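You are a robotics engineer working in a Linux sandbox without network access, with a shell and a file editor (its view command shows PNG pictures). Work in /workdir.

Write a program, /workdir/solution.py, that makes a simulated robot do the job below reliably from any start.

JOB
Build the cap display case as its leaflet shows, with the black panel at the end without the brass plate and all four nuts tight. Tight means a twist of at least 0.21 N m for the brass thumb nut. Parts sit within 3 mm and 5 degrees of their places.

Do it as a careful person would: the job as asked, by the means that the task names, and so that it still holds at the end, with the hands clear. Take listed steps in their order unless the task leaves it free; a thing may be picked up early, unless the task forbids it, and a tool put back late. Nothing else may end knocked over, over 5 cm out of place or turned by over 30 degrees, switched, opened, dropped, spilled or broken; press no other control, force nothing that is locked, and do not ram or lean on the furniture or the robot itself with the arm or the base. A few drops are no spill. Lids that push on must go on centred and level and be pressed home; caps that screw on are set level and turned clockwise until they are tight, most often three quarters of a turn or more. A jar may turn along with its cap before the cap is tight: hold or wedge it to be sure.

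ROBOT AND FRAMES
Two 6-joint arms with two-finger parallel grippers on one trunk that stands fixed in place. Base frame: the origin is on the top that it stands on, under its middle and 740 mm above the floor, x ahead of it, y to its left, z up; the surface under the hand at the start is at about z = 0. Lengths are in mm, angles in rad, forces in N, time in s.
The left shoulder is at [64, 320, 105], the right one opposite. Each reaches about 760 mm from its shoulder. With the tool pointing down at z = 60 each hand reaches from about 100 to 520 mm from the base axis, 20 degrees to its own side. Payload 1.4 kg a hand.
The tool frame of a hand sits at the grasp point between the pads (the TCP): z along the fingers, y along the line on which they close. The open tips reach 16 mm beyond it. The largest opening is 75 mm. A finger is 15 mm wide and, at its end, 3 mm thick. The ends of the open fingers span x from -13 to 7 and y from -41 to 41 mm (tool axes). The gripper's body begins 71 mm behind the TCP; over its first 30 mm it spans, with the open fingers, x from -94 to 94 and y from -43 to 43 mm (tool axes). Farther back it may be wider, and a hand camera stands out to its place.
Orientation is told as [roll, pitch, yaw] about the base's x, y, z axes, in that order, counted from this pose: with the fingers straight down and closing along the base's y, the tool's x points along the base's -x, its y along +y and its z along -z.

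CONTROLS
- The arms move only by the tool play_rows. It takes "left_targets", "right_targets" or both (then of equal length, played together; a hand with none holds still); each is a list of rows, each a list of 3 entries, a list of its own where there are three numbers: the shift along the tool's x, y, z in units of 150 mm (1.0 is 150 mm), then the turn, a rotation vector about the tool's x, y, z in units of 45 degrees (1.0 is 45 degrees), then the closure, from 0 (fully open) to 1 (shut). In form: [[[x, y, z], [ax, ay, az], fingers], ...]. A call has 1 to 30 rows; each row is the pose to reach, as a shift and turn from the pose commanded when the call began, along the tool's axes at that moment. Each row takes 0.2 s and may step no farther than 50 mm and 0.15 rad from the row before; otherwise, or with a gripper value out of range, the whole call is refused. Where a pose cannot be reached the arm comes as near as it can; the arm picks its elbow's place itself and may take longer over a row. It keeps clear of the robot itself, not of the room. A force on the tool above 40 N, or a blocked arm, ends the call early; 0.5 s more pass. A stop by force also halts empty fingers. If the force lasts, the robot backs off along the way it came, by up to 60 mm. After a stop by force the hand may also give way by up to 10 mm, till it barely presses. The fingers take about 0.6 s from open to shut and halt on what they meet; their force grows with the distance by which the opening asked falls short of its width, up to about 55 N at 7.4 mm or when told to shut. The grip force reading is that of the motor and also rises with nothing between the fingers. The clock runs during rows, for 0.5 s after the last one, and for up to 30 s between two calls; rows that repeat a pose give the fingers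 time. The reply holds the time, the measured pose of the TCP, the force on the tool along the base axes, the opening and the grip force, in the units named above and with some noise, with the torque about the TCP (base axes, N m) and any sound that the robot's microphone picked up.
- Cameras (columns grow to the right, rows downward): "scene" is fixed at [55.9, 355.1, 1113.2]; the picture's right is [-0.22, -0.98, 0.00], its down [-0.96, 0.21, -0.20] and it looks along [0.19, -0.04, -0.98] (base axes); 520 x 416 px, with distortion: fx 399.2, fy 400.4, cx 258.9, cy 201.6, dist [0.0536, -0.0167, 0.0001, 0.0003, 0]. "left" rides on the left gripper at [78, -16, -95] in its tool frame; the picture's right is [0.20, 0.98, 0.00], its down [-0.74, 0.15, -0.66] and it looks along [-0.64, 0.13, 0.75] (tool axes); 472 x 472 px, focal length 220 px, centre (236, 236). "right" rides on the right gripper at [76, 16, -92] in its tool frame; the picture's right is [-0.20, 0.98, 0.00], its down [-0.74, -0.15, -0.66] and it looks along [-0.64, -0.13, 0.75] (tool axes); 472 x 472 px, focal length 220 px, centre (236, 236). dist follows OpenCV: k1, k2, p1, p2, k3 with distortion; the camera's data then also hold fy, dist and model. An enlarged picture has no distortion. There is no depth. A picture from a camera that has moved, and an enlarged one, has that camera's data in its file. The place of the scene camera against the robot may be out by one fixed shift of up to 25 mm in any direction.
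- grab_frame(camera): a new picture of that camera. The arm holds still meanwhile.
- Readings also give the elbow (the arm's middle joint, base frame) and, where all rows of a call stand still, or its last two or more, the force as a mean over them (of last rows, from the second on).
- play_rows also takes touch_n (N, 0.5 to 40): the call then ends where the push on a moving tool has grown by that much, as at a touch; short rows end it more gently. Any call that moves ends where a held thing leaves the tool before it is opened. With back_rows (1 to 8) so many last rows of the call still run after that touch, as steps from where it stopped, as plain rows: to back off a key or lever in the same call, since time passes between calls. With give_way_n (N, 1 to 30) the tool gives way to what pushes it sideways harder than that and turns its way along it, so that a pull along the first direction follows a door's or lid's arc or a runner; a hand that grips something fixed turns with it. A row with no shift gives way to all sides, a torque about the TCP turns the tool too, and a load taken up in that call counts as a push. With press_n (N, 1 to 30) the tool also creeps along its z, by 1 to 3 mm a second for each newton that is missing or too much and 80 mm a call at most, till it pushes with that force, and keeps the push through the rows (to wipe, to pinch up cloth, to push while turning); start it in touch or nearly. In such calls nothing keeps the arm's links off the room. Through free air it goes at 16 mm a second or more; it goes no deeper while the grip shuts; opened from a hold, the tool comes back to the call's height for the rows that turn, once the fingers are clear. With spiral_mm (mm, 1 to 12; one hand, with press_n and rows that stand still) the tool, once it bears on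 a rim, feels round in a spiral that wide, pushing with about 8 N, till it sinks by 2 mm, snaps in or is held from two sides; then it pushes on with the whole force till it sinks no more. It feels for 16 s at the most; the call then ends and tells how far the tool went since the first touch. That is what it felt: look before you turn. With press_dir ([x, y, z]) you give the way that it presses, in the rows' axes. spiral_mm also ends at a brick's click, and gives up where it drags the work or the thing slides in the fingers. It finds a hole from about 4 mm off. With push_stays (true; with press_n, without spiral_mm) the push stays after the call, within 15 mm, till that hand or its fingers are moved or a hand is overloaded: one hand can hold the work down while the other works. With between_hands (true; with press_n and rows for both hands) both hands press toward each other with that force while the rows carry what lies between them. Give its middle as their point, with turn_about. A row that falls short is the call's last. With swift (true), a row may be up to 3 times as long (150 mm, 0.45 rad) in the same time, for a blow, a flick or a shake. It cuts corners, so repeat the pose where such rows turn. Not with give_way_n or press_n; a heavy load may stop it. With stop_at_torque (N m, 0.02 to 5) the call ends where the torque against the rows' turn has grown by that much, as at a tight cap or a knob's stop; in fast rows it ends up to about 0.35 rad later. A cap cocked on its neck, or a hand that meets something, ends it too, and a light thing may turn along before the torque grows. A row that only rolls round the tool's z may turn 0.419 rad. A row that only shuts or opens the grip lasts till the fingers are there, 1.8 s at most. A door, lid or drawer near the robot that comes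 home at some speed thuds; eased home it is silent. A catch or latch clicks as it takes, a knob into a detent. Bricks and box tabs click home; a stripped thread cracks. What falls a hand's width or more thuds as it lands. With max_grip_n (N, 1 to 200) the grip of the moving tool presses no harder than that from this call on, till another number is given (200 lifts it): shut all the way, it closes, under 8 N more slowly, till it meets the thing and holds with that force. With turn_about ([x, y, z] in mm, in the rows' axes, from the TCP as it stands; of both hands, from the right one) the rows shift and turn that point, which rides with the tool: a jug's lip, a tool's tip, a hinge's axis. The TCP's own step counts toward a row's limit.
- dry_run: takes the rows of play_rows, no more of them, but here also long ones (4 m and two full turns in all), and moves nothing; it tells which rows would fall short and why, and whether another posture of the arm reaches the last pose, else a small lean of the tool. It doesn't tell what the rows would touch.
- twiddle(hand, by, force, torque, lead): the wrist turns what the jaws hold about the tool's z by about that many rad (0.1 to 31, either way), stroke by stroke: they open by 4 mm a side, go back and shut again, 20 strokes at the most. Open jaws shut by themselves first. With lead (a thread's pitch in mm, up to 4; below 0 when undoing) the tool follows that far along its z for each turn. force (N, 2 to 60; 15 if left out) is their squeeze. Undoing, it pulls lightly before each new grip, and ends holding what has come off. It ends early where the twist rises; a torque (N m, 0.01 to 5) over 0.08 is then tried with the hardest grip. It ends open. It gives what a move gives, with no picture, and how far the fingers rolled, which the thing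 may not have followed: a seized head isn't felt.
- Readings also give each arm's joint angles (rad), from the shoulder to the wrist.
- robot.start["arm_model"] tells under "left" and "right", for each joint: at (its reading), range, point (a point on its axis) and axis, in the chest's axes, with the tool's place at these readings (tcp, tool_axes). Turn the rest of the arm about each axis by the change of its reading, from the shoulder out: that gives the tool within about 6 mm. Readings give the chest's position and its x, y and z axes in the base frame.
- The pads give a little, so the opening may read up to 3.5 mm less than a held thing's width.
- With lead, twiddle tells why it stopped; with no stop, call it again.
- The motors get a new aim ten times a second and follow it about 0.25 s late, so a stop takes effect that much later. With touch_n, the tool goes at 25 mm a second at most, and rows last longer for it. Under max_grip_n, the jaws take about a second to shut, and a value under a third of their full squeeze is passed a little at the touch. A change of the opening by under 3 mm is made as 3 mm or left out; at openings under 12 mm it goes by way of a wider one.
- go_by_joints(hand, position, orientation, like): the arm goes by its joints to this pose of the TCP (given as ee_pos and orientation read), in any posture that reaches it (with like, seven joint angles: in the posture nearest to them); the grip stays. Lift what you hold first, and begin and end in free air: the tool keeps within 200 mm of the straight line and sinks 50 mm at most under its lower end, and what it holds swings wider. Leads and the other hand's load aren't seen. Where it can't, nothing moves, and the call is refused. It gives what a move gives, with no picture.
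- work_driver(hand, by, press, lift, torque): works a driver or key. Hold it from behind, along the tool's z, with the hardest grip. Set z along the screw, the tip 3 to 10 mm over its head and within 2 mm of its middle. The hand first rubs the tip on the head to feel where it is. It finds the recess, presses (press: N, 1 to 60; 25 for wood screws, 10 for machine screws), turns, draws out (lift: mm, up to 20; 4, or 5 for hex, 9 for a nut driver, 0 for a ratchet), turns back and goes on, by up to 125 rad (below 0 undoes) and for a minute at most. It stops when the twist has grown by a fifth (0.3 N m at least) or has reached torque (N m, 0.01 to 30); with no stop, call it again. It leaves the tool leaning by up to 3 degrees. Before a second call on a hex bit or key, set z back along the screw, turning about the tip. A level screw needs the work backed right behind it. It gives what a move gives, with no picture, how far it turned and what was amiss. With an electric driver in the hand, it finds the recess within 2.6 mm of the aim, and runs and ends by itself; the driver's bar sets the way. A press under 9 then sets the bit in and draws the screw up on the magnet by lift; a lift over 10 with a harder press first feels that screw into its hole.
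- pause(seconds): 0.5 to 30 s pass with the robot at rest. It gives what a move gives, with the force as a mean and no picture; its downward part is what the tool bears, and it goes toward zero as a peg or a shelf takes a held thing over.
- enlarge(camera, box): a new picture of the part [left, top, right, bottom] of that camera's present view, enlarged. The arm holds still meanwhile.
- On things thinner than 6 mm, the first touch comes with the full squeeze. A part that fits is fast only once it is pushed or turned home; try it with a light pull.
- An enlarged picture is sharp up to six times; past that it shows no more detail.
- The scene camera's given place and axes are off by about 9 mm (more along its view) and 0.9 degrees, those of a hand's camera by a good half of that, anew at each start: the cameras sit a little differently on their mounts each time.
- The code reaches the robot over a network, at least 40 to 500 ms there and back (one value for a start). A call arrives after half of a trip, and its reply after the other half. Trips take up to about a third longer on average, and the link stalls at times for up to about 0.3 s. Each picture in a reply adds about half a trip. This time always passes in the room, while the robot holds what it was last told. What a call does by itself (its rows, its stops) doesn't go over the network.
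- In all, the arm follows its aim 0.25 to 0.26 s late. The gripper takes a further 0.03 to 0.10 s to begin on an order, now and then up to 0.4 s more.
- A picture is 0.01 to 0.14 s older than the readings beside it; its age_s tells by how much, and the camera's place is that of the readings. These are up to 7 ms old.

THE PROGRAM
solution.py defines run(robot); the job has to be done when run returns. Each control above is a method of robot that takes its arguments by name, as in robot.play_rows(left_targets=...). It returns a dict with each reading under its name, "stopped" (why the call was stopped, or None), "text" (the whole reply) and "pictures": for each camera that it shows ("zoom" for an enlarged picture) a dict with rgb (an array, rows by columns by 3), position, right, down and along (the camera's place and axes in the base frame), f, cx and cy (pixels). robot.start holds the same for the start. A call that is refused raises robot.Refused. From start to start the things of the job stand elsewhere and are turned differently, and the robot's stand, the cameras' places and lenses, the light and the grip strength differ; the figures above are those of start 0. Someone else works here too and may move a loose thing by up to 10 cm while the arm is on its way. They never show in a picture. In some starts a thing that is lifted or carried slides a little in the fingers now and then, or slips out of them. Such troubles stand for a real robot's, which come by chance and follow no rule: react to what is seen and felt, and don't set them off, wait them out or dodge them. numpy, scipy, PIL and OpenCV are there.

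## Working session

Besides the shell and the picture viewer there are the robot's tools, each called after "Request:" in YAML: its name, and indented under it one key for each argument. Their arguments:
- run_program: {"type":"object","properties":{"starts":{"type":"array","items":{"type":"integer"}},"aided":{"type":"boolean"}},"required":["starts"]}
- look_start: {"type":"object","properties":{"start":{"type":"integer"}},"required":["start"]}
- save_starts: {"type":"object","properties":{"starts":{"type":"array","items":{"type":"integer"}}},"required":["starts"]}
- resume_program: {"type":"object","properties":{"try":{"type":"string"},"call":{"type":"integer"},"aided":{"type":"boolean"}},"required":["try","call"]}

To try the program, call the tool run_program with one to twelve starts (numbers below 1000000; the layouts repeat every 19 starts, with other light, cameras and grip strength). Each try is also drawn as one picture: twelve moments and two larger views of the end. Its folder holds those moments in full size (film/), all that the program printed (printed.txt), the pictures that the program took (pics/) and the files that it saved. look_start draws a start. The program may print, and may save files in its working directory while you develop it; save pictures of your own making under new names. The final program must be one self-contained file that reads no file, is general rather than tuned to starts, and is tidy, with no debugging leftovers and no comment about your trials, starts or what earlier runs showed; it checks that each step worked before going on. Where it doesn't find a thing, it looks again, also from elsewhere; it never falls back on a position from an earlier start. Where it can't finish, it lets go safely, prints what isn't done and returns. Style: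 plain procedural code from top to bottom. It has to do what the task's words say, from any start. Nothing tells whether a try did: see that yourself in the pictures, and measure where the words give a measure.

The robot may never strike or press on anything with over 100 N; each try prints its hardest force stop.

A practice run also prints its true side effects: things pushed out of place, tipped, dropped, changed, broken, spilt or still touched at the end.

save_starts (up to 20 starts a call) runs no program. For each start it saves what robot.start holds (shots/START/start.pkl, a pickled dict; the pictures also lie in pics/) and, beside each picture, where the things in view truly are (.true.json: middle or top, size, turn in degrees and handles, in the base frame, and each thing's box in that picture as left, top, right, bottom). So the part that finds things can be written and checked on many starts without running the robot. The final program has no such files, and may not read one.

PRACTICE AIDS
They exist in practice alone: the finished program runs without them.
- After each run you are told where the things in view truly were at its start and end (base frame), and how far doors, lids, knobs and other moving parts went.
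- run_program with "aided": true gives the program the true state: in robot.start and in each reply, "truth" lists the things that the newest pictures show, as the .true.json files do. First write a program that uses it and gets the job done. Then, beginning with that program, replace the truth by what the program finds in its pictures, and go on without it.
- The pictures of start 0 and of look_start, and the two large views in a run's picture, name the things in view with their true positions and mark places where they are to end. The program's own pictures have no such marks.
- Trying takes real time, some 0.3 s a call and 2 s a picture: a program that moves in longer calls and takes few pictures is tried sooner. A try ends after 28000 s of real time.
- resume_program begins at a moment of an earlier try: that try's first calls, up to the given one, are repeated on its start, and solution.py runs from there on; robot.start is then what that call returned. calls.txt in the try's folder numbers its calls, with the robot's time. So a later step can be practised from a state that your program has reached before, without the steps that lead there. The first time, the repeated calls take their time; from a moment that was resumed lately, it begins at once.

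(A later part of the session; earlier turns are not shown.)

```bash
cd /workdir; cat src/dev.py src/p5.py src/p6.py src/p7.py
```

```text
import pickle, os, time
np.set_printoptions(precision=2, suppress=True, linewidth=200)
DEV = dict(calls=0, truth={}, t0=time.time(), settle=[], n=0)
def log(*a):
    with open('out.txt', 'a') as f: print('[%d]' % DEV['calls'], *a, file=f)
class Proxy:
    def __init__(s, r):
        s.r = r; s.start = r.start; s.Refused = r.Refused; s.note(r.start)
        DEV['true0'] = DEV['truth'].get('case plinth', [None])[0]
    def note(s, r):
        new = {}
        for t in r.get('truth') or []: new.setdefault(t['name'], []).append(t)
        DEV['truth'].update(new)
    def __getattr__(s, n):
        f = getattr(s.r, n)
        def g(**k):
            DEV['calls'] += 1
            r = f(**k)
            DEV['last'] = r; s.note(r)
            if r.get('stopped'): log('STOPPED', n, r['stopped'])
            for key in r:
                if 'out of reach' in key or 'sound' in key or 'heard' in key: log('NOTE', key, r[key])
            return r
        return g
NAMES = {'plinth': 'case plinth', 'lid': 'case lid', 'nut': 'brass thumb nut', 'cap block': 'cap block', 'post': 'slotted post', 'short panel': 'short panel', 'black panel': 'back panel', 'long panel': 'long panel'}
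def true_of(kind, T):
    p = DEV.get('true0')
    if not p or 'frame' not in DEV or NAMES[kind['name']] not in DEV['truth']: return ''
    M = DEV['frame'] @ inv(flat(*p['centre'][:2], np.radians(p['yaw'] + 90)))
    c = apply(T, kind['box'].mean(0))
    t = min(DEV['truth'][NAMES[kind['name']]], key=lambda t: norm(apply(M, t['centre']) - c))
    return 'err%s' % (apply(M, t['centre']) - c)[:2].round(0)
def pack(shots):
    return [dict(s, hidden=np.packbits(s['hidden']), pictures=[dict(p, rgb=cv2.imencode('.jpg', p['rgb'], [1, 95])[1]) for p in s['pictures']]) for s in shots]
def keep(tag, shots, **more):
    pickle.dump(dict(shots=pack(shots), **more), open('k%04d_%s.pkl' % (DEV['calls'], tag), 'wb'))
def check(tag, kind, T, agree, shots, guess):
    d = six_of(inv(guess) @ T)
    log(tag, kind['name'], T[:3, 3].round(1), 'd', (d[:3] / DEG).round(1), d[3:].round(1), 'yaw %.1f' % (yaw_of(T) / DEG), 'lean', (T[:2, 2] / DEG).round(1), 'agree %.2f' % agree, true_of(kind, T))
    keep(tag + '_' + kind['name'].split()[0], shots, T=T, guess=guess, kind=kind['name'])
def kinds(): return {k['name']: k for k in (POSTED, PLINTH, LID, NUT, BLOCK, POST, SHORT, BLACK, LONG)}
def checkpoint(job, k):
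    import io
    class P(pickle.Pickler):
        def persistent_id(s, o):
            if isinstance(o, Proxy): return 'robot'
            if isinstance(o, dict) and 'pattern' in o: return o['name']
    with open('state%d.pkl' % k, 'wb') as f: P(f).dump((job, k, {x: DEV.get(x) for x in ('calls', 'frame', 'true0')}))
    log('CHECKPOINT', k, 'real %.0f s' % (time.time() - DEV['t0']))
def restore(job, robot):
    if not RESUME: return 0
    class U(pickle.Unpickler):
        def persistent_load(s, i): return robot if i == 'robot' else kinds()[i]
    old, k, dev = U(open(RESUME, 'rb')).load()
    job.update(old); DEV.update(dev)
    return k
def finish():
    pickle.dump((DEV['settle'], DEV.get('stiff')), open('settle.pkl', 'wb'))
    print('calls', DEV['calls'], 'real %.0f' % (time.time() - DEV['t0']))


# ---------------------------------------------------------------- calibrating

def plinth_outline(shot, guess):
    """A picture that shows nothing but the plinth's red-brown, and the edges that bound it."""
    picture, eye = shot['pictures'][0], inv(guess)[:3, 3]
    redness = np.log(cv2.GaussianBlur(picture['rgb'].astype(np.float32), (0, 0), 1.6) + 4) @ np.float32(PLINTH['tint'])
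    level = np.percentile(redness[~shot['hidden']], 93)
    grey = 20 + 2500 * np.clip(redness - level + 0.11, 0, 0.04)
    lines = [(a, b) if np.cross(b - a, eye - a)[2] > 0 else (a * [1, 1, 0.1], b * [1, 1, 0.1])
             for a, b in rectangle(164, 116, PLINTH_TOP)]
    return [dict(picture, rgb=np.dstack([grey] * 3))], shape(lines, 5.0)


def sighting(shot, guess, reach):
    """The plinth's pose in the camera's frame from one shot: its inverse, the matrix that weighs a miss
    against it, and the share of edge points that agree."""
    pictures, model = plinth_outline(shot, guess) if reach > 8 else (shot['pictures'], PLINTH['shape'])
    view = dict(shot, eye=np.eye(4), pictures=pictures)
    T, agree, information = fit([view], model, guess, [0.1] * 3 + [30] * 3, (reach, reach * 0.6))
    lever = np.block([[np.eye(3), np.zeros((3, 3))], [np.cross(np.eye(3), inv(T)[:3, 3]), np.eye(3)]])
    wobble = lever @ np.diag([1e-6] * 3 + [0.16] * 3) @ lever.T * (reach / 2) ** 2
    return inv(T), np.linalg.inv(np.linalg.cholesky(np.linalg.inv(information + 1e-6 * np.eye(6)) + wobble)), agree


def calibrate(arm, shots, case):
    """Finds the errors of the arm's stand, joints and camera mount from pictures of the plinth.
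    Gives the plinth's pose as this arm sees it, or None where the pictures don't agree with each other."""
    values = np.zeros(21)
    doubt = np.r_[0.02, 0.02, 1e-5, 1e-3, 1e-3, 8, 1e-5, [0.04] * 5, [0.01] * 3, 5, 5, 9, 100, 100, 0.2]

    def plinth_seen(x, shot):
        return inv(lens_at(arm, shot['q'], x[:18])) @ case @ flat(*x[18:])

    def misses(x):
        return np.concatenate([root @ six_of(back @ plinth_seen(x, shot)) for shot, (back, root, _) in zip(shots, sightings)])

    for reach in (45, 30, 20, 14, 9, 7, 5, 3.5, 2, 2):
        sightings = [sighting(shot, plinth_seen(values, shot), reach) for shot in shots]
        miss = misses(values)
        slopes = np.array([misses(values + 1e-3 * change) - miss for change in np.diag(doubt)]).T / 1e-3
        weight, step = np.ones(len(miss)), None
        for _ in range(8):
            step = -np.linalg.solve(slopes.T * weight @ slopes + np.eye(21), slopes.T @ (weight * miss) + values / doubt)
            weight = 1 / (1 + ((miss + slopes @ step) / 2) ** 2)
        values = values + step * doubt
    DEV['cal'] = (np.median([s[2] for s in sightings]), np.median(abs(misses(values))))
    if np.median([agree for _, _, agree in sightings]) < 0.66 or np.median(abs(misses(values))) > 1.0:
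        return None
    arm['fault'] = values[:18]
    return case @ flat(*values[18:])


# ---------------------------------------------------------------- finding things

PARKED = {'left': 1.2, 'right': -0.55}


def lookouts(arm):
    """Postures high over the table from which the hand's camera can look."""
    postures, points, side = [], hand_points(arm), SIDE[arm['hand']]
    while len(postures) < 2500:
        reach, bearing, z, tilt, heading, roll = arm['dice'].uniform([130, -1.3, 190, 0.1, -1.0, -1.7], [420, 1.9, 340, 0.87, 1.0, 1.7])
        place = shoulder(arm['hand']) * [1, 1, 0] + rz(side * bearing) @ [reach, 0, z]
        T = pointing(place, tilt, side * bearing + heading, roll)
        hand = apply(T, points)
        inside = hand[:, 2].min() > ABOVE_ALL + 12 and hand[:, 0].max() < 470 and hand[:, 1].min() > -480
        if inside and norm(hand[:, :2]).min() > 110 and leeway(arm, T) > 0.11:
            postures.append(joints_for(arm, T))
    return np.array(postures), np.array([inv(lens_at(arm, q)) for q in postures])


def viewpoints(arm, points, count):
    """Postures that differ much from each other and together show the points, in a short order."""
    postures, eyes = arm['lookouts']
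    seen = np.einsum('nij,pj->npi', eyes[:, :3, :3], points) + eyes[:, None, :3, 3]
    u, v = np.moveaxis(seen[..., :2] / np.maximum(seen[..., 2:], 1), -1, 0)
    worth = ((abs(u) < 0.97) & (v > -0.97) & (v < -0.08)) / (norm(seen) + 100)
    novelty, luck, chosen = np.ones(len(postures)), arm['dice'].uniform(0.85, 1, len(postures)), []
    for _ in range(count):
        k = (worth.sum(1) * novelty * luck).argmax()
        worth = worth * np.where(worth[k] > 0, 0.6, 1)
        novelty = np.minimum(novelty, norm((postures - postures[k]) * [1.5, 2, 2, 2, 1, 0.6]) / 2)
        chosen.append(postures[k])
    order = [arm['aim']]
    while chosen:
        order.append(chosen.pop(norm(np.array(chosen) - order[-1]).argmin()))
    return order[1:]


def look_round(arm, points, count, close_ups=()):
    rise(arm)
    shots = []
    for q in viewpoints(arm, points, count):
        travel(arm, q, rest=2)
        shots.append(shoot(arm, close_ups))
    return shots


def portions(kind, T):
    """The parts of a thing that get an enlarged picture each."""
    box = apply(T, kind['box'])
    return [box[:8], box[4:]] if len(box) > 8 else [box]


def park(arm, bearing=None):
    """Puts the hand out of the way, high up and to its own side."""
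    bearing = PARKED[arm['hand']] if bearing is None else bearing
    rise(arm)
    travel(arm, joints_for(arm, pointing(shoulder(arm['hand']) + rz(bearing) @ [230, 0, 165], 0.55, bearing)))


def overview(job, kind, area):
    """Enlarged pictures from the scene camera that together show the area."""
    robot, shots, reach = job['left']['robot'], [], kind['size']
    whole = robot.start['pictures']['scene']
    xs, ys = (np.linspace(low - reach, high + reach, int((high - low + 2 * reach) / (220 * kind['step'])) + 2)
              for low, high in (area[:2], area[2:]))
    for x, y in itertools.product(zip(xs, xs[1:]), zip(ys, ys[1:])):
        spots = project(whole, apply(inv(job['scene camera']), corners(x, y, (kind['height'],))))
        box = np.clip([spots.min(0) - 3, spots.max(0) + 3], 0, whole['rgb'].shape[1::-1]).astype(int)
        if (box[1] - box[0]).min() > 20:
            picture = robot.enlarge(camera='scene', box=box.ravel().tolist())['pictures']['zoom']
            shots.append(dict(pictures=[picture], eye=job['scene camera'], hidden=np.zeros(picture['rgb'].shape[:2], bool)))
    return shots


def candidates(job, arm, kind, area, count, yaw=0.0):
    """Places where a thing of this kind may be: first from above, then by the hand's camera from ever more sides."""
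    park(job['right'])
    park(job['left'], -0.7 if area[2] + area[3] > 700 else None)
    shots = overview(job, kind, area)
    keep('over_' + kind['name'].split()[0], shots)
    if arm is job['right']:
        park(job['left'])
    yield from likely_places(shots, kind, area, count, yaw) if shots else []
    spots = corners(np.linspace(*area[:2], 8), np.linspace(*area[2:], 8), (kind['height'],))
    for views in (8, 14):
        log('HAND SEARCH', kind['name'], views)
        yield from likely_places(look_round(arm, spots, views), kind, area, count, yaw)


def locate(arm, kind, guess, views=3):
    """Looks closely at a thing that should be near guess.  Gives the thing, or None."""
    shots = look_round(arm, apply(guess, np.vstack([kind['box'], kind['tops']])), views, portions(kind, guess))
    reaches = (12, 8, 5, 3, 2, 1.5) if kind['step'] > 2 else (6, 4, 3, 2, 1.5)
    T, agree = best_fit(shots, kind, guess, [*kind['lean'], 0.1, 8, 8, 0.5], reaches)
    check('locate', kind, T, agree, shots, guess)
    return dict(kind=kind, pose=T, shots=shots) if agree > kind['sure'] else None


def search(job, arm, kind, area, count=1, yaw=0.0, allowed=lambda T: True):
    """Finds so many things of a kind in the area."""
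    found = []
    for guess in candidates(job, arm, kind, area, count + 4, yaw):
        if allowed(guess) and all(norm((guess - other['pose'])[:2, 3]) > kind['apart'] for other in found):
            thing = locate(arm, kind, guess)
            if thing and allowed(thing['pose']):
                found.append(thing)
            if len(found) == count:
                return found
    raise Trouble(f"the {kind['name']} is not to be seen")


def near(T, distance):
    return T[0, 3] - distance, T[0, 3] + distance, T[1, 3] - distance, T[1, 3] + distance


def brightness(shots, points):
    """The median of the green light at the points, relative to each picture as a whole."""
    values = []
    for shot in shots:
        seen, level = apply(inv(shot['eye']), points), np.median(shot['pictures'][0]['rgb'][..., 1])
        for picture in shot['pictures'][1:]:
            u, v = np.round(project(picture, seen[in_sight(shot, seen, picture)])).astype(int).T
            values += list(picture['rgb'][v, u, 1] / level)
    return np.median(values) if values else np.nan


# ---------------------------------------------------------------- choosing a grasp

def room(arm, T, tops):
    """How far the hand's camera and carriage stay from things that stand as high as tops."""
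    side = SIDE[arm['hand']]
    balls = np.vstack([[(85, -17.5 * side, -103), (55, -8 * side, -120)], corners((-75, -10), (-32, 0, 32), (-75,))])
    gaps = apply(T, balls)[:, None] - tops
    gaps[..., 2] = np.maximum(gaps[..., 2], 0)
    return norm(gaps).min() - 20


def ease(arm, T, tops, drop):
    """How easily the hand stays at T and rises straight from there; negative where it can't."""
    return min(min(leeway(arm, up(part * drop) @ T) for part in (0, 0.5, 1)), (room(arm, T, tops) - 4) / 80, 0.3)


def pivoted(T, angle):
    """The tool turned about the line on which its pads close, toward upright."""
    return T @ shift(*PADS) @ pose(ry(angle)) @ shift(*-PADS)


def ease_of_putting(arm, kind, T, tops, drop):
    """The ease of coming down to T, and the angle by which the hand has to pivot on a post meanwhile."""
    best = ease(arm, T, tops, drop), 0.0
    if kind is POST and best[0] < 0.05:
        for angle in (16 * DEG, 24 * DEG, 32 * DEG):
            both = min(ease(arm, up(drop / 2) @ T, tops, drop / 2), ease(arm, pivoted(T, angle), tops, drop / 2))
            best = max(best, (both - 0.01, angle))
    return best


def choose_grasp(arm, kind, place, seat, tops, lift, drop):
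    """The best way to take a thing from place and put it at seat: its ease, the grasp, and the seat turned
    by the thing's symmetry.  The hand rises straight by lift at the one and comes down by drop at the other."""
    best = -9, None, None
    for grasp in kind['grasps']:
        price = 0.06 * np.arccos(-grasp[2, 2]) + norm(apply(grasp, PADS)[:2]) / 2000
        taking = ease(arm, place @ grasp, tops, lift) - price
        for k in range(kind['fold'] if taking > best[0] else 0):
            turned = seat @ flat(0, 0, 2 * np.pi * k / kind['fold'])
            putting = ease_of_putting(arm, kind, turned @ grasp, tops, drop)[0] - price
            worth = min(taking, putting) + 0.02 * (max(taking, putting) - 0.3)
            if worth > best[0]:
                best = worth, grasp, turned
    return best
```

```bash
cd /workdir; cat src/p8.py src/p9.py src/e3.py
```

```text
# ---------------------------------------------------------------- taking and putting

def tops_but(job, thing):
    return np.vstack([apply(other['pose'], other['kind']['tops']) for other in job['things'] if other is not thing])


def close_in(arm, goal):
    """Comes down the last stretch with open fingers."""
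    glide(arm, up(14) @ goal, 10, rest=1)
    trim(arm)
    settle(arm, goal, 1.2)


def grip_thing(arm, thing, grasp):
    """Takes hold of a thing, after a last look that it is still there."""
    kind = thing['kind']
    set_grip(arm, kind['opening'])
    go_to(arm, thing['pose'] @ up(45) @ grasp)
    shot = shoot(arm, portions(kind, thing['pose']))
    T, agree, _ = fit([shot], kind['shape'], thing['pose'], [*np.divide(kind['lean'], 6), 0.01, 1, 1, 0.2], (4, 3, 2, 1.5))
    check('hover', kind, T, agree, [shot], thing['pose'])
    if agree < kind['sure'] - 0.15:
        raise Trouble(f"the {kind['name']} is no longer in its place")
    thing['pose'] = T
    close_in(arm, T @ grasp)
    set_grip(arm, 0)
    log('gripped', arm['width'], six_of(inv(T @ grasp) @ tool_now(arm)) * [57, 57, 57, 1, 1, 1])
    check_hold(arm, kind)


def check_hold(arm, kind):
    if not kind['width'] - 4.5 < arm['width'] < kind['width'] + 2 or arm['width'] < 0.8:
        log('WIDTH', arm['width'])
        raise Trouble(f"the {kind['name']} is not in the fingers")


def let_go(arm, opening):
    relax(arm)
    set_grip(arm, opening)
    arm['load'] = np.zeros((0, 3))
    glide(arm, up(30) @ tool_aim(arm), 8)


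def haul(arm, goal):
    """Pulls what the fingers hold along the table, leading the joints more and more till it follows."""
    for _ in range(30):
        left = (goal - tool_now(arm))[:2, 3]
        log('haul', left, tool_now(arm)[2, 3] - goal[2, 3], arm['bias'] * 1000, arm['force'], arm['torque'])
        DEV.setdefault('stiff', []).append((arm['q'], inverse(arm['hand'], arm['sent']) - arm['q'], arm['force'], arm['torque']))
        if norm(left) < 3.5:
            return
        trim(arm, 1)
        arm['aim'] = arm['q']
        if norm(arm['force']) > 28 or not glide(arm, shift(*-left * max(1 - 18 / norm(left), 0), 0) @ goal, 8, rest=1):
            break
    raise Trouble('it does not slide')


def shot_at_case(job, arm, close_ups):
    """A shot whose camera's place is put right by where the case shows in it."""
    shot, case = shoot(arm, close_ups), job['case']['pose']
    seen, agree, _ = fit([shot], job['case']['kind']['shape'], case, [0.002] * 3 + [1.2] * 3, (5, 3, 2, 1.5))
    check('case_' + arm['hand'], job['case']['kind'], seen, agree, [shot], case)
    return dict(shot, eye=case @ inv(seen) @ shot['eye'])


def look_at_load(job, arms, kind, held, targets):
    """The pose of the thing in the first arm's tool frame, as these arms' cameras show it against the case."""
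    guess = tool_now(arms[0]) @ held
    close_ups = [target + corners((-20, 20), (-20, 20), (-15, 20)) for target in targets] + portions(kind, guess)
    shots = [shot_at_case(job, arm, close_ups) for arm in arms]
    T, agree = best_fit(shots, kind, guess, [0.02] * 3 + [2] * 3, (8, 5, 3, 2, 1.5))
    check('held', kind, T, agree, shots, guess)
    if len(shots) > 1: check('own', kind, *best_fit(shots[:1], kind, guess, [0.02] * 3 + [2] * 3, (8, 5, 3, 2, 1.5)), [], guess)
    return inv(tool_now(arms[0])) @ T


def height_over(arm, seated, tips):
    """How high these points of the tool are over their places when the tool is at seated."""
    return (apply(tool_now(arm), tips) - apply(seated, tips))[:, 2]


def displaced(seated, tips, moves):
    """The tool's pose seated, changed so that its points tips make these moves (as nearly as they can)."""
    points = apply(seated, tips)
    middle, moves = points.mean(0), np.broadcast_to(moves, points.shape)
    turn = np.linalg.lstsq(np.vstack([np.cross(lever, np.eye(3)) for lever in points - middle]), (moves - moves.mean(0)).ravel(), rcond=None)[0]
    return shift(*middle + moves.mean(0)) @ pose(rot(turn)) @ shift(*-middle) @ seated


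def stir(arm, seated, tips, radius):
    """Presses the held thing down lightly, moves it round in a circle and turns it to and fro."""
    level, middle = up(height_over(arm, seated, tips).mean() - 8) @ seated, apply(seated, tips).mean(0)
    twist, path = radius / (norm(tips - tips.mean(0)).max() + 60), []
    for turn in np.linspace(0, 4 * np.pi, 26):
        part = min(turn / 2, 1, 2 * np.pi - turn / 2)
        move = flat(*(middle + rz(turn) @ [radius * part, 0, 0])[:2], part * twist * np.sin(1.5 * turn))
        path.append(joints_for(arm, move @ shift(*-middle[:2], 0) @ level))
    play(arm, path)


def lower(arm, seated, tips, low, stride=24):
    """Lowers the held thing till it is at most low over its seat, stirring it where it stalls."""
    stalls = 0
    while True:
        height = height_over(arm, seated, tips).max()
        log('lower %.1f' % height, (apply(tool_now(arm), tips) - apply(seated, tips)).round(1).tolist(), arm['force'], arm['width'])
        if height < low:
            return
        aim = max(height - stride, low - 7)
        glide(arm, up(aim) @ seated, 5, rest=1)
        if height_over(arm, seated, tips).max() > max(height - 3, low):
            stalls += 1
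            if stalls > 5:
                raise Trouble('it does not go in')
            log('STIR', stalls, height_over(arm, seated, tips))
            stir(arm, seated, tips, 1.5 + stalls)


def thread_panel(arm, seated, tips, entry):
    """Feeds a panel's far corner into its slot, and then the near one."""
    along = seated[:3, :3] @ (tips[0] - tips[1]) / norm(tips[0] - tips[1])
    axes = np.array([along, np.cross([0, 0, 1], along), [0, 0, 1]])

    def corners_now():
        return (apply(tool_now(arm), tips) - apply(seated, tips)) @ axes.T - [0, 0, entry]

    def held_at(ahead, sides, heights):
        return displaced(seated, tips, np.c_[[ahead] * 2, sides, np.add(heights, entry)] @ axes)

    def sweep(ahead, swings, heights):
        turns = np.linspace(0, 2 * np.pi, int(4 * max(swings)) + 5)
        play(arm, [joints_for(arm, held_at(ahead, np.sin(turn) * np.array(swings), heights)) for turn in turns])

    def drops(corner, ahead, sides, heights):
        glide(arm, held_at(ahead, sides, heights), 3, rest=1)
        log('corner', corner, sides, corners_now().round(1).tolist(), arm['force'])
        if corners_now()[corner, 2] > -3.5:
            sweep(ahead, (5 - 5 * corner, 5), heights)
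            log('swept', corners_now().round(1).tolist(), arm['force'])
        return corners_now()[corner, 2] < -3.5

    for ahead, side in (-1, 0), (-2, 0), (-3, 1.2), (-3, -1.2):
        settle(arm, held_at(ahead, (side, side), (3, 14)), 0.6, tips[:1])
        if drops(0, ahead, (side, side), (-8, 3)):
            break
    else:
        raise Trouble('the panel does not go into its far slot')
    for side in 0, 0, 1.2, -1.2:
        glide(arm, held_at(1, (0, side), (-9, 4)), 3)
        sweep(3.5, (2.5, 0), (-9, 4))
        ahead, far_side, _ = corners_now()[0]
        log('pushed', corners_now().round(1).tolist(), arm['force'])
        settle(arm, held_at(ahead, (far_side, side), (-9, 3)), 0.7, tips[1:])
        if drops(1, ahead + 2, (far_side, side), (-13, -8)):
            return
    raise Trouble('the panel does not go into its near slot')


def carry(job, arm, thing, seat, lift, entry, tips):
    """Takes a thing and puts it at seat.  Its points tips have to be threaded from entry over the seat on."""
    kind, tops = thing['kind'], tops_but(job, thing)
    worth, grasp, seat = choose_grasp(arm, kind, thing['pose'], seat, tops, lift, entry + 8)
    log('grasp', kind['name'], '%.2f tilt %.0f' % (worth, np.arccos(-grasp[2, 2]) / DEG))
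    grip_thing(arm, thing, grasp)
    held = inv(grasp)
    tips = tips[np.argsort(-apply(held, tips)[:, 2])]
    arm['load'] = apply(held, kind['box'])
    glide(arm, thing['pose'] @ up(30) @ grasp, 6, rest=1)
    log('lifted', (tool_now(arm) - tool_aim(arm))[:3, 3], arm['force'], arm['width'])
    trim(arm)
    go_to(arm, up(entry + 12) @ seat @ grasp)
    trim(arm)
    settle(arm, up(entry + 8) @ seat @ grasp, 2)
    check_hold(arm, kind)
    if entry:
        held = look_at_load(job, [arm] + [job['right']] * (len(tips) == 2), kind, held, apply(up(entry) @ seat, tips))
    seated, tips = seat @ inv(held), apply(held, tips)
    if len(tips) == 2:
        thread_panel(arm, seated, tips, entry)
    elif entry:
        settle(arm, up(entry + 3) @ seated, 0.5 if len(tips) == 1 else 1, tips)
        lower(arm, seated, tips, entry - 5, 11)
    angle = ease_of_putting(arm, kind, seated, tops, entry + 8)[1]
    if angle:
        lower(arm, seated, tips, entry / 2 + 4)
        set_grip(arm, 0, 10)
        glide(arm, pivoted(tool_aim(arm), angle), 8, rest=2)
        set_grip(arm, 0)
        tips = apply(inv(pivoted(seated, angle)) @ seated, tips)
        seated = pivoted(seated, angle)
    lower(arm, seated, tips, 4.5)
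    let_go(arm, kind['opening'])
    thing['pose'] = seat


# ---------------------------------------------------------------- the job

MIDDLE, RIGHT_SIDE = (220, 430, 60, 400), (60, 660, -440, 140)
WORK_PLACE, LID_PLACE = flat(301, 99, 13 * DEG), flat(352, -156, 8 * DEG)


def of_kind(job, kind):
    return [thing for thing in job['things'] if thing['kind'] is kind and not thing.get('built')]


def learn_errors(job, arm):
    """Finds the plinth and learns the arm's errors from pictures of it."""
    for guess in candidates(job, arm, PLINTH, MIDDLE, 1):
        points = apply(guess, corners((-150, 0, 150), (-100, 0, 100), (PLINTH_TOP,)))
        shots = look_round(arm, points, 20, portions(PLINTH, guess))
        case = calibrate(arm, shots, guess)
        log('cal', arm['hand'], np.array(DEV['cal']), guess[:2, 3], yaw_of(guess) / DEG, None if case is None else np.r_[case[:2, 3], yaw_of(case) / DEG], arm['fault'][:6])
        keep('cal_' + arm['hand'], shots)
        if case is not None:
            arm['lookouts'] = lookouts(arm)
            return case
    raise Trouble('the plinth is not to be seen clearly')


def get_ready(job):
    for arm in job['left'], job['right']:
        play(arm, [arm['q'] - [0, 0.5 * part, 0, 0, 0, 0] for part in eased(8)])
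        restart_command(arm)
        arm['lookouts'] = lookouts(arm)
    case = job['case']['pose'] = learn_errors(job, job['left'])
    DEV['frame'] = case.copy()
    park(job['left'])
    shots = overview(job, PLINTH, near(case, 40))
    for guess in likely_places(shots, PLINTH, near(case, 70), 1):
        seen, agree, _ = fit(shots, PLINTH['shape'], guess, [0.015, 0.015, 0.05, 10, 10, 25], (14, 10, 7, 5, 3, 2))
        check('scene', PLINTH, seen, agree, shots, case)
        job['scene camera'] = case @ inv(seen) @ job['scene camera']
    right = job['right']
    right['fault'][:6] = six_of(case @ inv(learn_errors(job, right)) @ nudge(right['fault'][:6]))
    right['lookouts'] = lookouts(right)


def find_parts(job):
    arm = job['left']
    job['things'] += search(job, arm, POST, (20, 450, 400, 780), 4)
    job['things'] += search(job, arm, BLOCK, (280, 680, 420, 800))
    panels = search(job, arm, LONG, (180, 500, 300, 680), 2)
    rack = panels[0]['pose']

    def in_rack(T):
        apart = all(abs((inv(panel['pose']) @ T)[1, 3]) > 20 for panel in panels)
        return apart and abs((inv(rack) @ T)[0, 3]) < 20 and abs(wrap(yaw_of(T) - yaw_of(rack), np.pi)) < 0.07
    for kind in SHORT, BLACK:
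        panels += search(job, arm, kind, near(rack, 140), 1, yaw_of(rack), in_rack)
    log('bright', np.array([brightness(p['shots'], apply(p['pose'], p['kind']['tops'])) for p in panels]))
    job['things'] += panels
    arm = job['right']
    lid = search(job, arm, LID, (200, 460, -220, 160))
    job['things'] += lid + search(job, arm, NUT, RIGHT_SIDE, 4, allowed=lambda T: norm((T - lid[0]['pose'])[:2, 3]) > 60)
    for thing in job['things']:
        thing.pop('shots', None)


def gather_nuts(job):
    arm, lid = job['right'], of_kind(job, LID)[0]
    for nut, (x, y) in zip(of_kind(job, NUT), corners((-60, 60), (-48, 48), (0,))[:, :2]):
        carry(job, arm, nut, lid['pose'] @ shift(x, y, LID_THICK), 40, 0, np.zeros((1, 3)))


def slide_lid(job):
    arm, lid = job['right'], of_kind(job, LID)[0]
    worth, grasp, seat = choose_grasp(arm, LID, lid['pose'], LID_PLACE, tops_but(job, lid), 40, 40)
    seat = LID_PLACE
    grip_thing(arm, lid, grasp)
    haul(arm, pose(lid['pose'][:3, :3], seat[:3, 3]) @ grasp)
    glide(arm, seat @ grasp, 8, rest=1)
    let_go(arm, LID['opening'])
    moved = locate(arm, LID, seat)['pose'] @ inv(lid['pose'])
    for thing in [lid] + of_kind(job, NUT):
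        thing['pose'] = moved @ thing['pose']
    park(arm)


def drag_plinth(job, handle, move):
    """Drags the plinth by its peg or a rod; handle is the point of it for the pads."""
    arm, case = job['left'], job['case']['pose']
    start, way = apply(case, handle), np.arctan2(move[1], move[0])
    grips = [pointing(start, tilt * DEG, way + side) @ shift(*-PADS) for tilt in (0, 10, 20) for side in (np.pi / 2, -np.pi / 2)]
    tops = tops_but(job, job['case'])
    grip = max(grips, key=lambda T: min(ease(arm, T, tops, 50), ease(arm, shift(*move, 0) @ T, tops, 50), 0.15) - T[2, 2])
    log('drag', handle, move, 'tilt', np.arccos(-grip[2, 2]) / DEG, ease(arm, grip, tops, 50))
    set_grip(arm, 36)
    go_to(arm, up(40) @ grip)
    close_in(arm, grip)
    set_grip(arm, 0)
    log('gripped', arm['width'])
    haul(arm, shift(*move, 0) @ grip)
    arm_at = apply(tool_now(arm), PADS)
    let_go(arm, 36)
    lever = (start - case[:3, 3])[:2]
    turn = (lever[0] * move[1] - lever[1] * move[0]) / (135 ** 2 + lever @ lever)
    guess = flat(*arm_at[:2], yaw_of(case) + turn) @ shift(-handle[0], -handle[1], 0)
    found = locate(arm, PLINTH, guess) or search(job, arm, PLINTH, near(guess, 60))[0]
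    job['case']['pose'] = found['pose']


def move_plinth(job):
    pivot = np.array([80.0, 54.0, 0.0])
    for _ in range(7):
        case = job['case']['pose']
        off, turn = (apply(WORK_PLACE, pivot) - apply(case, pivot))[:2], wrap(yaw_of(WORK_PLACE) - yaw_of(case))
        log('plinth', six_of(inv(WORK_PLACE) @ case) * [57, 57, 57, 1, 1, 1], off, turn / DEG)
        if norm(apply(case, PLINTH['tops'])[:, :2] - apply(WORK_PLACE, PLINTH['tops'])[:, :2]).max() < 9:
            return
        if norm(off) > 6 + 60 * abs(turn):
            drag_plinth(job, (*PEG, 35), off)
        else:
            rod = (*RODS[2], 118)
            swing = apply(case @ shift(*pivot) @ flat(0, 0, turn) @ shift(*-pivot), rod) - apply(case, rod)
            drag_plinth(job, rod, swing[:2] + off)
    raise Trouble('the plinth does not come to a place where the arm reaches all of it')


def build_in(job, kind, seat, lift, entry, tips):
    arm, seat = job['left'], job['case']['pose'] @ seat
    thing = max(of_kind(job, kind), key=lambda thing: choose_grasp(arm, kind, thing['pose'], seat, tops_but(job, thing), lift, entry + 8)[0])
    carry(job, arm, thing, seat, lift, entry, np.array(tips, float))
    thing['built'] = True
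    locate(arm, kind, thing['pose'])


def put_block(job):
    build_in(job, BLOCK, flat(*PEG, 0, PLINTH_TOP), 40, 18, [(0, 0, 0)])


def put_post(job, rod):
    build_in(job, POST, flat(*rod, 0, 144), 70, 142, [(0, 0, -POST_HEIGHT)])


def put_panel(job, kind, seat):
    half, watcher = kind['box'][:, 0].max(), job['right']
    job['case']['kind'] = POSTED
    travel(watcher, joints_for(watcher, pointing((240, -170, 310), 55 * DEG, 70 * DEG)))
    build_in(job, kind, up(143) @ seat, 130, 120, corners((-half, half), (0,), (-PANEL_HEIGHT,)))


def put_lid(job):
    park(job['left'])
    arm, lid = job['right'], of_kind(job, LID)[0]
    start = lid['pose']
    carry(job, arm, lid, job['case']['pose'] @ up(144), 170, 14, np.array([(*rod, 0) for rod in RODS]))
    for nut in of_kind(job, NUT):
        nut['pose'] = lid['pose'] @ inv(start) @ nut['pose']
    locate(arm, LID, lid['pose'])
    park(arm)


STEPS = [('getting ready', get_ready), ('finding the parts', find_parts), ('nuts to lid', gather_nuts), ('lid', slide_lid), ('plinth', move_plinth), ('block', put_block)]
STEPS += [('post', lambda job, k=k: put_post(job, RODS[k])) for k in (0, 3, 1, 2)]
STEPS += [('panel', lambda job, a=a: put_panel(job, *a)) for a in ((SHORT, flat(-146, 0, np.pi / 2)), (BLACK, flat(146, 0, np.pi / 2)), (LONG, flat(0, -98)), (LONG, flat(0, 98)))]
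STEPS += [('lid', put_lid)]


def run(robot):
    robot = Proxy(robot)
    job = dict(left=new_arm(robot, 'left'), right=new_arm(robot, 'right'), case=dict(kind=PLINTH, pose=None)) if not RESUME else {}
    if not RESUME:
        job['things'], job['scene camera'] = [job['case']], camera_pose(robot.start['pictures']['scene'])
    first = restore(job, robot)
    for k, (name, step) in list(enumerate(STEPS))[first:]:
        try:
            log('STEP', k, name)
            step(job)
            checkpoint(job, k + 1)
        except Trouble as trouble:
            log('TROUBLE', trouble)
            print(f'Not done: {name}, as {trouble}.')
            break
    finish()
def nut_grasp(tilt, heading):
    return pointing((0, 0, 11 + tilt / DEG / 10), tilt, heading) @ shift(*-PADS)
def swing(arm, axis, tilt, headings):
    play(arm, [joints_for(arm, axis @ nut_grasp(tilt, h)) for h in [*headings, headings[-1]]])
def exp(job):
    arm = job['left']; case = job['case']['pose']
    rod = RODS[1]; tilt = 20 * DEG
    seat = flat(*apply(case, (*rod, 0))[:2], 0, 147.2)
    bearing = np.arctan2(*(seat[:3, 3] - shoulder('left'))[1::-1])
    H = bearing + np.linspace(50, -50, 14) * DEG
    def truth():
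        arm['robot'].grab_frame(camera='left')
        return [(t['centre'], t['yaw']) for t in DEV['truth']['brass thumb nut'] if norm(np.array(t['centre'][:2]) - seat[:2, 3]) < 20]
    height = 3.3
    for k in range(20):
        swing(arm, up(height) @ seat, tilt, H)
        height = max(height - 100 / 360, 0)
        twist = arm['torque'][2]
        log(k, '%.1f' % height, (tool_now(arm) @ inv(nut_grasp(tilt, H[-1])))[:3, 3] - seat[:3, 3], arm['force'], arm['torque'], arm['width'], truth() if height < 1.2 else '')
        set_grip(arm, 38)
        swing(arm, up(height) @ seat, tilt, H[::-1])
        log('   back', (tool_now(arm) @ inv(nut_grasp(tilt, H[0])))[:3, 3] - seat[:3, 3])
        trim(arm, 0.4)
        if twist > 0.17: break
        set_grip(arm, 0, 8)
    for k in range(2):
        set_grip(arm, 0)
        for h in bearing + np.arange(50, -45, -3) * DEG:
            swing(arm, seat, tilt, [h])
            log('%.0f' % ((h - bearing) / DEG), 'is %.1f' % (wrap(yaw_of(tool_now(arm) @ inv(nut_grasp(tilt, bearing)))) / DEG), arm['force'], arm['torque'], arm['width'], truth())
        relax(arm); set_grip(arm, 38); log(truth()); swing(arm, seat, tilt, H[::-1])
STEPS += [('exp', None), ('exp', exp)]
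```

View /workdir/start0/pics/000_scene.png

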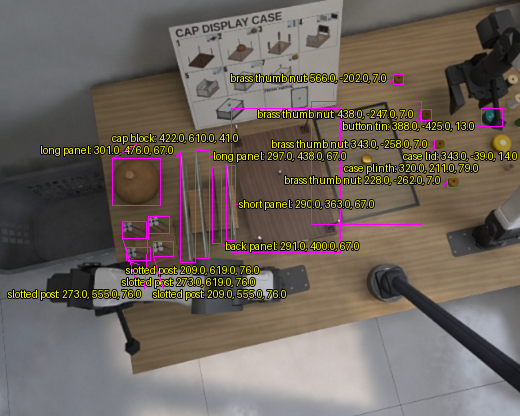

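```bash
cd /workdir; ls runs | tail -12; ls runs/025_start0 | head -30; cat runs/025_start0/out.txt | cut -c1-230 | head -70
```

```text
016_start0
016_start11
016_start4
017_start0
018_start0
019_start0
020_start0
021_start0
022_start0
023_start0
024_start0
025_start0
calls.txt
film
film.png
out.txt
pics
printed.txt
settle.pkl
solution.py
state17.pkl
[1379] STEP 16 exp
[1380] 0 3.0 [-0.25  0.74  0.87] [-2.   0.6 -2. ] [-0.02  0.08  0.07] 25.7 
[1382]    back [-0.81 -0.73  2.  ]
[1384] 1 2.7 [-0.75  1.7   1.69] [-3.   0.  -0.1] [ 0.08 -0.08  0.03] 25.7 
[1386]    back [ 0.35 -0.8   2.59]
[1388] 2 2.5 [-0.57  1.15  1.6 ] [-2.8 -0.6 -0.5] [ 0.07 -0.07  0.06] 25.7 
[1390]    back [-0.07 -0.26  0.97]
[1392] 3 2.2 [0.11 0.28 1.08] [-0.5 -0.3 -0.6] [0.03 0.02 0.04] 25.7 
[1394]    back [0.09 0.18 2.28]
[1396] 4 1.9 [0.02 0.08 1.8 ] [-3.1 -1.3  0.1] [ 0.02 -0.08  0.07] 25.7 
[1398]    back [-0.77 -0.26  0.9 ]
[1400] 5 1.6 [-0.47  1.04  1.57] [-2.  -0.6 -0.5] [ 0.02 -0.01  0.02] 25.7 
[1402]    back [-0.18  1.38  2.72]
[1404] 6 1.4 [ 0.24 -0.24  1.98] [-1.   0.7 -0.5] [0.04 0.01 0.04] 25.7 
[1406]    back [ 0.65 -0.52  1.28]
[1409] 7 1.1 [0.04 0.17 0.78] [-0.6  0.3 -0.3] [0.   0.01 0.06] 25.7 [([422.0, 229.0, 154.0], 142.0)]
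[1411]    back [ 0.06 -0.53  0.6 ]
[1414] 8 0.8 [-0.33  0.34  0.09] [-2.9 -0.6  0.4] [ 0.04 -0.1   0.04] 25.7 [([422.0, 228.0, 154.0], 52.0)]
[1416]    back [0.82 0.64 1.4 ]
[1419] 9 0.5 [ 0.55 -0.77  0.8 ] [-1.7 -1.2  0.2] [ 0.06 -0.05  0.08] 27.6 [([422.0, 228.0, 154.0], -13.0)]
[1421]    back [-1.4  -0.55  0.8 ]
[1424] 10 0.2 [ 0.66 -1.09  1.  ] [-2.4 -0.6  0.2] [-0.01 -0.01  0.14] 27.6 [([422.0, 228.0, 154.0], -22.0)]
[1426]    back [ 0.85 -0.15 -0.62]
[1428] STOPPED play_rows stopped in row 15 (left hand): the held thing left the tool; the commanded pose is now the measured one
[1430] 11 0.0 [-0.89  1.35  0.6 ] [ 0.2  0.1 -1.2] [ 0.01 -0.03  0.03] 27.3 [([422.0, 228.0, 154.0], -23.0)]
[1432]    back [-0.07  0.35 -1.1 ]
[1434] STOPPED play_rows stopped in row 14 (left hand): the held thing left the tool; the commanded pose is now the measured one
[1436] 12 0.0 [ 0.83 -0.41  0.06] [ 0.3  0.8 -0.5] [ 0.   -0.07  0.04] 27.0 [([422.0, 228.0, 154.0], -23.0)]
[1438]    back [-0.97  0.97  0.59]
[1441] 13 0.0 [-0.42  0.87 -0.91] [-1.6  1.5  0.1] [0.   0.04 0.12] 27.3 [([422.0, 228.0, 154.0], -24.0)]
[1443]    back [-0.72 -0.44 -1.21]
[1445] STOPPED play_rows stopped in row 14 (left hand): the held thing left the tool; the commanded pose is now the measured one
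[1447] 14 0.0 [ 0.33 -0.12 -0.62] [ 0.1 -0.1 -0.4] [ 0.06 -0.03 -0.01] 27.0 [([422.0, 228.0, 154.0], -25.0)]
[1449]    back [-0.8   0.23 -0.2 ]
[1452] 15 0.0 [ 0.66 -0.27 -0.6 ] [-2.5 -0.5 -0.8] [ 0.04 -0.09  0.13] 27.3 [([422.0, 228.0, 154.0], -25.0)]
[1454]    back [-0.39  0.06  0.48]
[1457] 16 0.0 [ 0.3  -0.49 -1.09] [-3.3 -0.3 -0.6] [ 0.06 -0.12  0.14] 27.3 [([422.0, 228.0, 154.0], -25.0)]
[1459]    back [0.94 0.56 0.9 ]
[1461] STOPPED play_rows stopped in row 14 (left hand): the held thing left the tool; the commanded pose is now the measured one
[1463] 17 0.0 [ 0.36 -0.86 -0.43] [0.4 0.4 0.1] [-0.03 -0.01  0.03] 27.0 [([422.0, 228.0, 154.0], -26.0)]
[1465]    back [-0.05 -0.11 -0.81]
[1467] STOPPED play_rows stopped in row 9 (left hand): the held thing left the tool; the commanded pose is now the measured one
[1469] 18 0.0 [ 0.56 -0.3  -1.23] [-0.4 -0.6  0.4] [ 0.02  0.01 -0.03] 27.0 [([422.0, 228.0, 154.0], -26.0)]
[1471]    back [-0.99  0.35  0.08]
[1473] STOPPED play_rows stopped in row 9 (left hand): the held thing left the tool; the commanded pose is now the measured one
[1475] 19 0.0 [ 1.61 -0.06 -1.14] [-0.3  0.1 -0.3] [ 0.02 -0.02  0.06] 27.6 [([422.0, 228.0, 154.0], -26.0)]
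[1477]    back [-0.97  1.31 -0.3 ]
[1481] 50 is 50.3 [-0.9  2.1  0.5] [-0.43 -0.09  0.03] 25.4 [([422.0, 229.0, 154.0], -26.0)]
[1483] 47 is 49.1 [ 0.9 -1.8  1.5] [0.28 0.08 0.37] 25.4 [([422.0, 229.0, 154.0], -27.0)]
[1485] 44 is 47.2 [-0.2 -0.2  0.7] [-0.16 -0.23  0.43] 25.4 [([422.0, 229.0, 154.0], -29.0)]
[1487] 41 is 44.5 [-0.7 -0.3  1.5] [-0.12 -0.24  0.52] 25.4 [([422.0, 229.0, 154.0], -31.0)]
[1489] 38 is 41.6 [-0.1 -0.1  1. ] [-0.08  0.    0.48] 25.4 [([422.0, 229.0, 154.0], -34.0)]
[1491] 35 is 38.8 [ 1.3 -1.9  2.6] [0.3  0.09 0.67] 25.4 [([422.0, 229.0, 154.0], -37.0)]
[1493] 32 is 36.6 [ 1.6 -2.1  0.8] [0.11 0.01 0.71] 25.4 [([422.0, 229.0, 154.0], -39.0)]
[1495] 29 is 33.8 [ 0.4 -2.1  0.2] [ 0.31 -0.02  0.74] 25.4 [([422.0, 229.0, 154.0], -42.0)]
[1497] 26 is 31.0 [ 1.1 -1.5  2.1] [ 0.02 -0.1   0.78] 25.4 [([422.0, 229.0, 154.0], -44.0)]
[1499] 23 is 28.3 [ 0.5 -1.3  0.4] [0.05 0.   0.81] 25.4 [([422.0, 229.0, 154.0], -46.0)]
[1501] 20 is 25.6 [ 2.3 -1.7  1.3] [-0.03  0.07  0.86] 25.4 [([422.0, 229.0, 154.0], -48.0)]
[1503] 17 is 22.4 [ 1.4 -1.1  2.3] [0.18 0.07 0.89] 25.7 [([422.0, 229.0, 154.0], -49.0)]
[1505] 14 is 19.2 [ 0.6 -1.2  0.5] [-0.07  0.09  0.75] 26.0 [([422.0, 229.0, 154.0], -50.0)]
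[1507] 11 is 15.9 [ 2.4 -1.5  1.1] [0.03 0.09 0.73] 26.4 [([422.0, 229.0, 154.0], -50.0)]
[1509] 8 is 11.9 [ 1.7 -1.3 -0.8] [0.03 0.13 0.6 ] 26.7 [([422.0, 229.0, 154.0], -51.0)]
[1511] 5 is 8.7 [ 1.9 -0.2  0.6] [-0.01  0.08  0.59] 26.7 [([422.0, 229.0, 154.0], -51.0)]
[1513] 2 is 5.6 [ 0.5 -0.8  0.8] [0.07 0.01 0.49] 26.7 [([422.0, 229.0, 154.0], -51.0)]
[1515] -1 is 2.1 [ 0.4 -1.7  0.5] [0.18 0.03 0.45] 26.7 [([422.0, 229.0, 154.0], -51.0)]
[1517] -4 is -1.5 [ 1.5 -1.2  0.8] [0.13 0.09 0.38] 26.7 [([422.0, 229.0, 154.0], -52.0)]
[1519] -7 is -5.3 [ 1.8 -2.1 -0.3] [ 0.18 -0.01  0.29] 26.4 [([422.0, 229.0, 154.0], -52.0)]
[1521] -10 is -8.9 [ 1.4 -0.5 -0.5] [0.09 0.02 0.18] 26.0 [([422.0, 229.0, 154.0], -52.0)]
[1523] -13 is -12.1 [-1.4 -0.6  0.3] [ 0.   -0.04  0.07] 25.7 [([422.0, 229.0, 154.0], -52.0)]
[1525] -16 is -15.5 [ 1.5 -2.1  0.9] [ 0.13 -0.03  0.13] 25.1 [([422.0, 229.0, 154.0], -52.0)]
```

```bash
cd /workdir; cat src/e2.py; echo; cat runs/024_start0/out.txt | cut -c1-200 | head -40; cat runs/025_start0/printed.txt | head -20; tail -3 runs/025_start0/calls.txt | cut -c1-200
```

```text
def series(arm, tag):
    out = []
    for k in range(5):
        p = arm['robot'].grab_frame(camera='right')['pictures']['right']
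        im = p['rgb'].astype(float)
        shot = new_shot(arm, [p])
        u0, v0 = project(p, apply(inv(shot['eye']), np.array([563.2, -201.4, 7])))
        m = (im[..., 1] > 2.2 * im[..., 2] + 10) & (abs(np.arange(472) - u0) < 50)[None] & (abs(np.arange(472) - v0) < 90)[:, None]
        v, u = np.nonzero(m)
        out.append(v.mean() - v0)
    log(tag, arm['q'], np.array(out))
def exp(job):
    arm = job['right']
    set_grip(arm, 60)
    G = lambda z, tilt=20, x=563: pointing((x, -201, z), tilt * DEG, 0.0)
    go_to(arm, G(50, 35, 520)); series(arm, 'start')
    for rows in (3, 10):
        for name, T in (('nonsing up', G(150, 35, 500)), ('nonsing down', G(50, 35, 520)), ('far', G(50, 35, 580)), ('near', G(60, 35, 470)), ('back', G(50, 35, 520))):
            a, b = arm['aim'], joints_for(arm, T)
            play(arm, [a + p * (b - a) for p in eased(rows)] + [b]); series(arm, '%s %d' % (name, rows))
    for rows in (4, 20):
        for name, T in (('q2 .7', G(62, 20, 546)), ('q2 .5', G(80, 20, 546)), ('q2 .7', G(62, 20, 546)), ('q2 .3', G(90, 20, 546)), ('q2 .7', G(62, 20, 546))):
            a, b = arm['aim'], joints_for(arm, T)
            if np.isnan(b[0]): log('nan', name); continue
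            play(arm, [a + p * (b - a) for p in eased(rows)] + [b]); series(arm, '%s %d' % (name, rows))
STEPS = STEPS[:2] + [('exp', exp)]

[1181] STEP 15 exp
[1186] hover nut [342.6 162.2 147.5] d [-0. -0.  0.] [-2.6  2.5 -0.1] yaw 0.0 lean [-0.  0.] agree 0.64 err[-1. -1.]
[1192] gripped 25.4 [ 0.17 -0.04  0.11  0.96 -0.61 -0.  ]
[1200] case_left plinth [296.5  98.1   0.2] d [ 0.  -0.  -0.1] [-1.7 -0.5  0.1] yaw 13.8 lean [-0.1 -0. ] agree 0.34 err[-0.  1.]
[1200] held nut [416.3 230.1 169.6] d [-0.1  0.1 -0. ] [0.5 0.5 1. ] yaw 15.4 lean [ 0.3 -0.3] agree 0.72 err[ 0. -2.]
[1200] held [-0.11  0.02 -0.01  0.53  0.4   1.83]
[1204] 9 [[-0.36  0.51  9.72]] [ 1.5 -0.5  0.4] [0.   0.03 0.  ] 
[1205] 5 [[-0.18  0.58  8.34]] [ 2.1 -0.2  2.8] [0.19 0.12 0.01] 
[1206] 1 [[-0.1   0.44  8.15]] [ 1.3 -1.1  4.4] [ 0.27  0.16 -0.04] 
[1207] -3 [[0.02 0.31 7.86]] [ 0.6 -0.1  6.2] [ 0.21  0.16 -0.03] 
[1209] set nut [416.2 228.9 153.5] d [ 0.3 -0.5  0. ] [-0.1 -0.2 -1.6] yaw 0.0 lean [-0.5 -0.3] agree 0.65 err[ 1. -2.]
[1209] truth [([422.0, 228.0, 160.0], 9.0)]
[1210] 0 -25 [-0.1   0.46  5.92] [-1.1  1.  -2.5] [-0.09  0.06  0.05] 25.1 []
[1211] 0 -50 [-0.05 -0.13  6.19] [-0.1  1.  -0.6] [-0.27  0.1   0.03] 25.1 []
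[1215] stroke nut [415.5 228.9 154.6] d [ 0.1 -0.5 -0. ] [-0.8 -0.2 -0.5] yaw -0.0 lean [-0.5 -0.1] agree 0.69 err[ 1. -2.]
[1215] truth [([422.0, 228.0, 160.0], -40.0)]
[1221] 1 20 [-0.2  -0.16  5.79] [ 1.  -0.8  2.8] [0.02 0.02 0.05] 26.7 []
[1222] 1 -15 [ 0.05 -0.03  5.37] [-2.2  0.1 -0.2] [ 0.02 -0.04  0.08] 26.7 []
[1223] 1 -50 [-0.04 -0.08  5.3 ] [-1.   0.6  0.5] [ 0.01 -0.03  0.06] 26.4 []
[1227] stroke nut [415.8 229.  154.1] d [-0.2 -0.3 -0. ] [-0.5 -0.  -0.5] yaw -0.0 lean [-0.3  0.2] agree 0.74 err[ 1. -2.]
[1227] truth [([422.0, 228.0, 160.0], -135.0)]
[1235] 2 20 [-0.71 -0.22  6.39] [ 2.  -1.2  3.5] [-0.03 -0.03  0.06] 27.3 []
[1236] 2 -15 [-0.48  0.14  5.68] [-0.7  0.6 -1.5] [ 0.09 -0.03  0.06] 27.3 []
[1237] 2 -50 [-0.04  0.33  5.9 ] [-2.3 -0.5 -0.1] [ 0.01 -0.05  0.05] 27.3 []
[1241] stroke nut [415.6 228.8 153.8] d [-0.1 -0.3 -0. ] [-0.7 -0.3 -0.2] yaw -0.0 lean [-0.3  0.1] agree 0.74 err[ 1. -2.]
[1241] truth [([422.0, 228.0, 159.0], 126.0)]
[1249] 3 20 [ 0.   -0.3   5.38] [-0.3  0.   1.7] [ 0.01 -0.01  0.09] 27.6 []
[1250] 3 -15 [0.16 0.2  5.08] [-1.7  0.8  0.9] [0.01 0.01 0.07] 27.3 []
[1251] 3 -50 [0.4  0.13 5.01] [-1.8  0.3  0.5] [0.01 0.04 0.06] 27.3 []
[1255] stroke nut [415.9 228.9 153.4] d [-0.3 -0.2 -0. ] [-0.4 -0.2 -0.5] yaw -0.0 lean [-0.2  0.3] agree 0.77 err[ 1. -2.]
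[1255] truth [([422.0, 228.0, 159.0], 26.0)]
[1261] 4 20 [-0.7  -0.01  4.07] [-0.3 -1.8  3.2] [ 0.11 -0.03  0.06] 26.7 []
[1262] 4 -15 [-0.46  0.19  3.88] [-2.6 -0.4  0.9] [ 0.06 -0.07  0.02] 26.7 []
[1263] 4 -50 [-0.06  0.31  3.9 ] [-2.5  0.  -0.7] [ 0.   -0.09  0.05] 26.7 []
[1267] stroke nut [415.8 228.8 153.1] d [-0.2 -0.3 -0. ] [-0.5 -0.3 -0.2] yaw -0.0 lean [-0.3  0.2] agree 0.75 err[ 1. -2.]
[1267] truth [([422.0, 228.0, 159.0], -74.0)]
[1271] 5 20 [-0.44 -0.43  5.48] [0.9 0.  2.4] [-0.09 -0.06  0.08] 25.7 []
[1272] 5 -15 [-0.26 -0.12  4.88] [-4.2  1.   0.2] [ 0.   -0.11  0.08] 25.7 []
[1273] 5 -50 [-0.14 -0.41  5.05] [-1.4  0.  -0.2] [-0.13  0.16  0.03] 25.7 []
[1277] stroke nut [415.7 228.5 153. ] d [-0.1 -0.3 -0. ] [-0.6 -0.5 -0.1] yaw -0.0 lean [-0.3  0.1] agree 0.75 err[ 1. -1.]
calls 1617 real 596
1615 2485.5 s play_rows
1616 2485.6 s grab_frame
1617 2489.3 s play_rows
```

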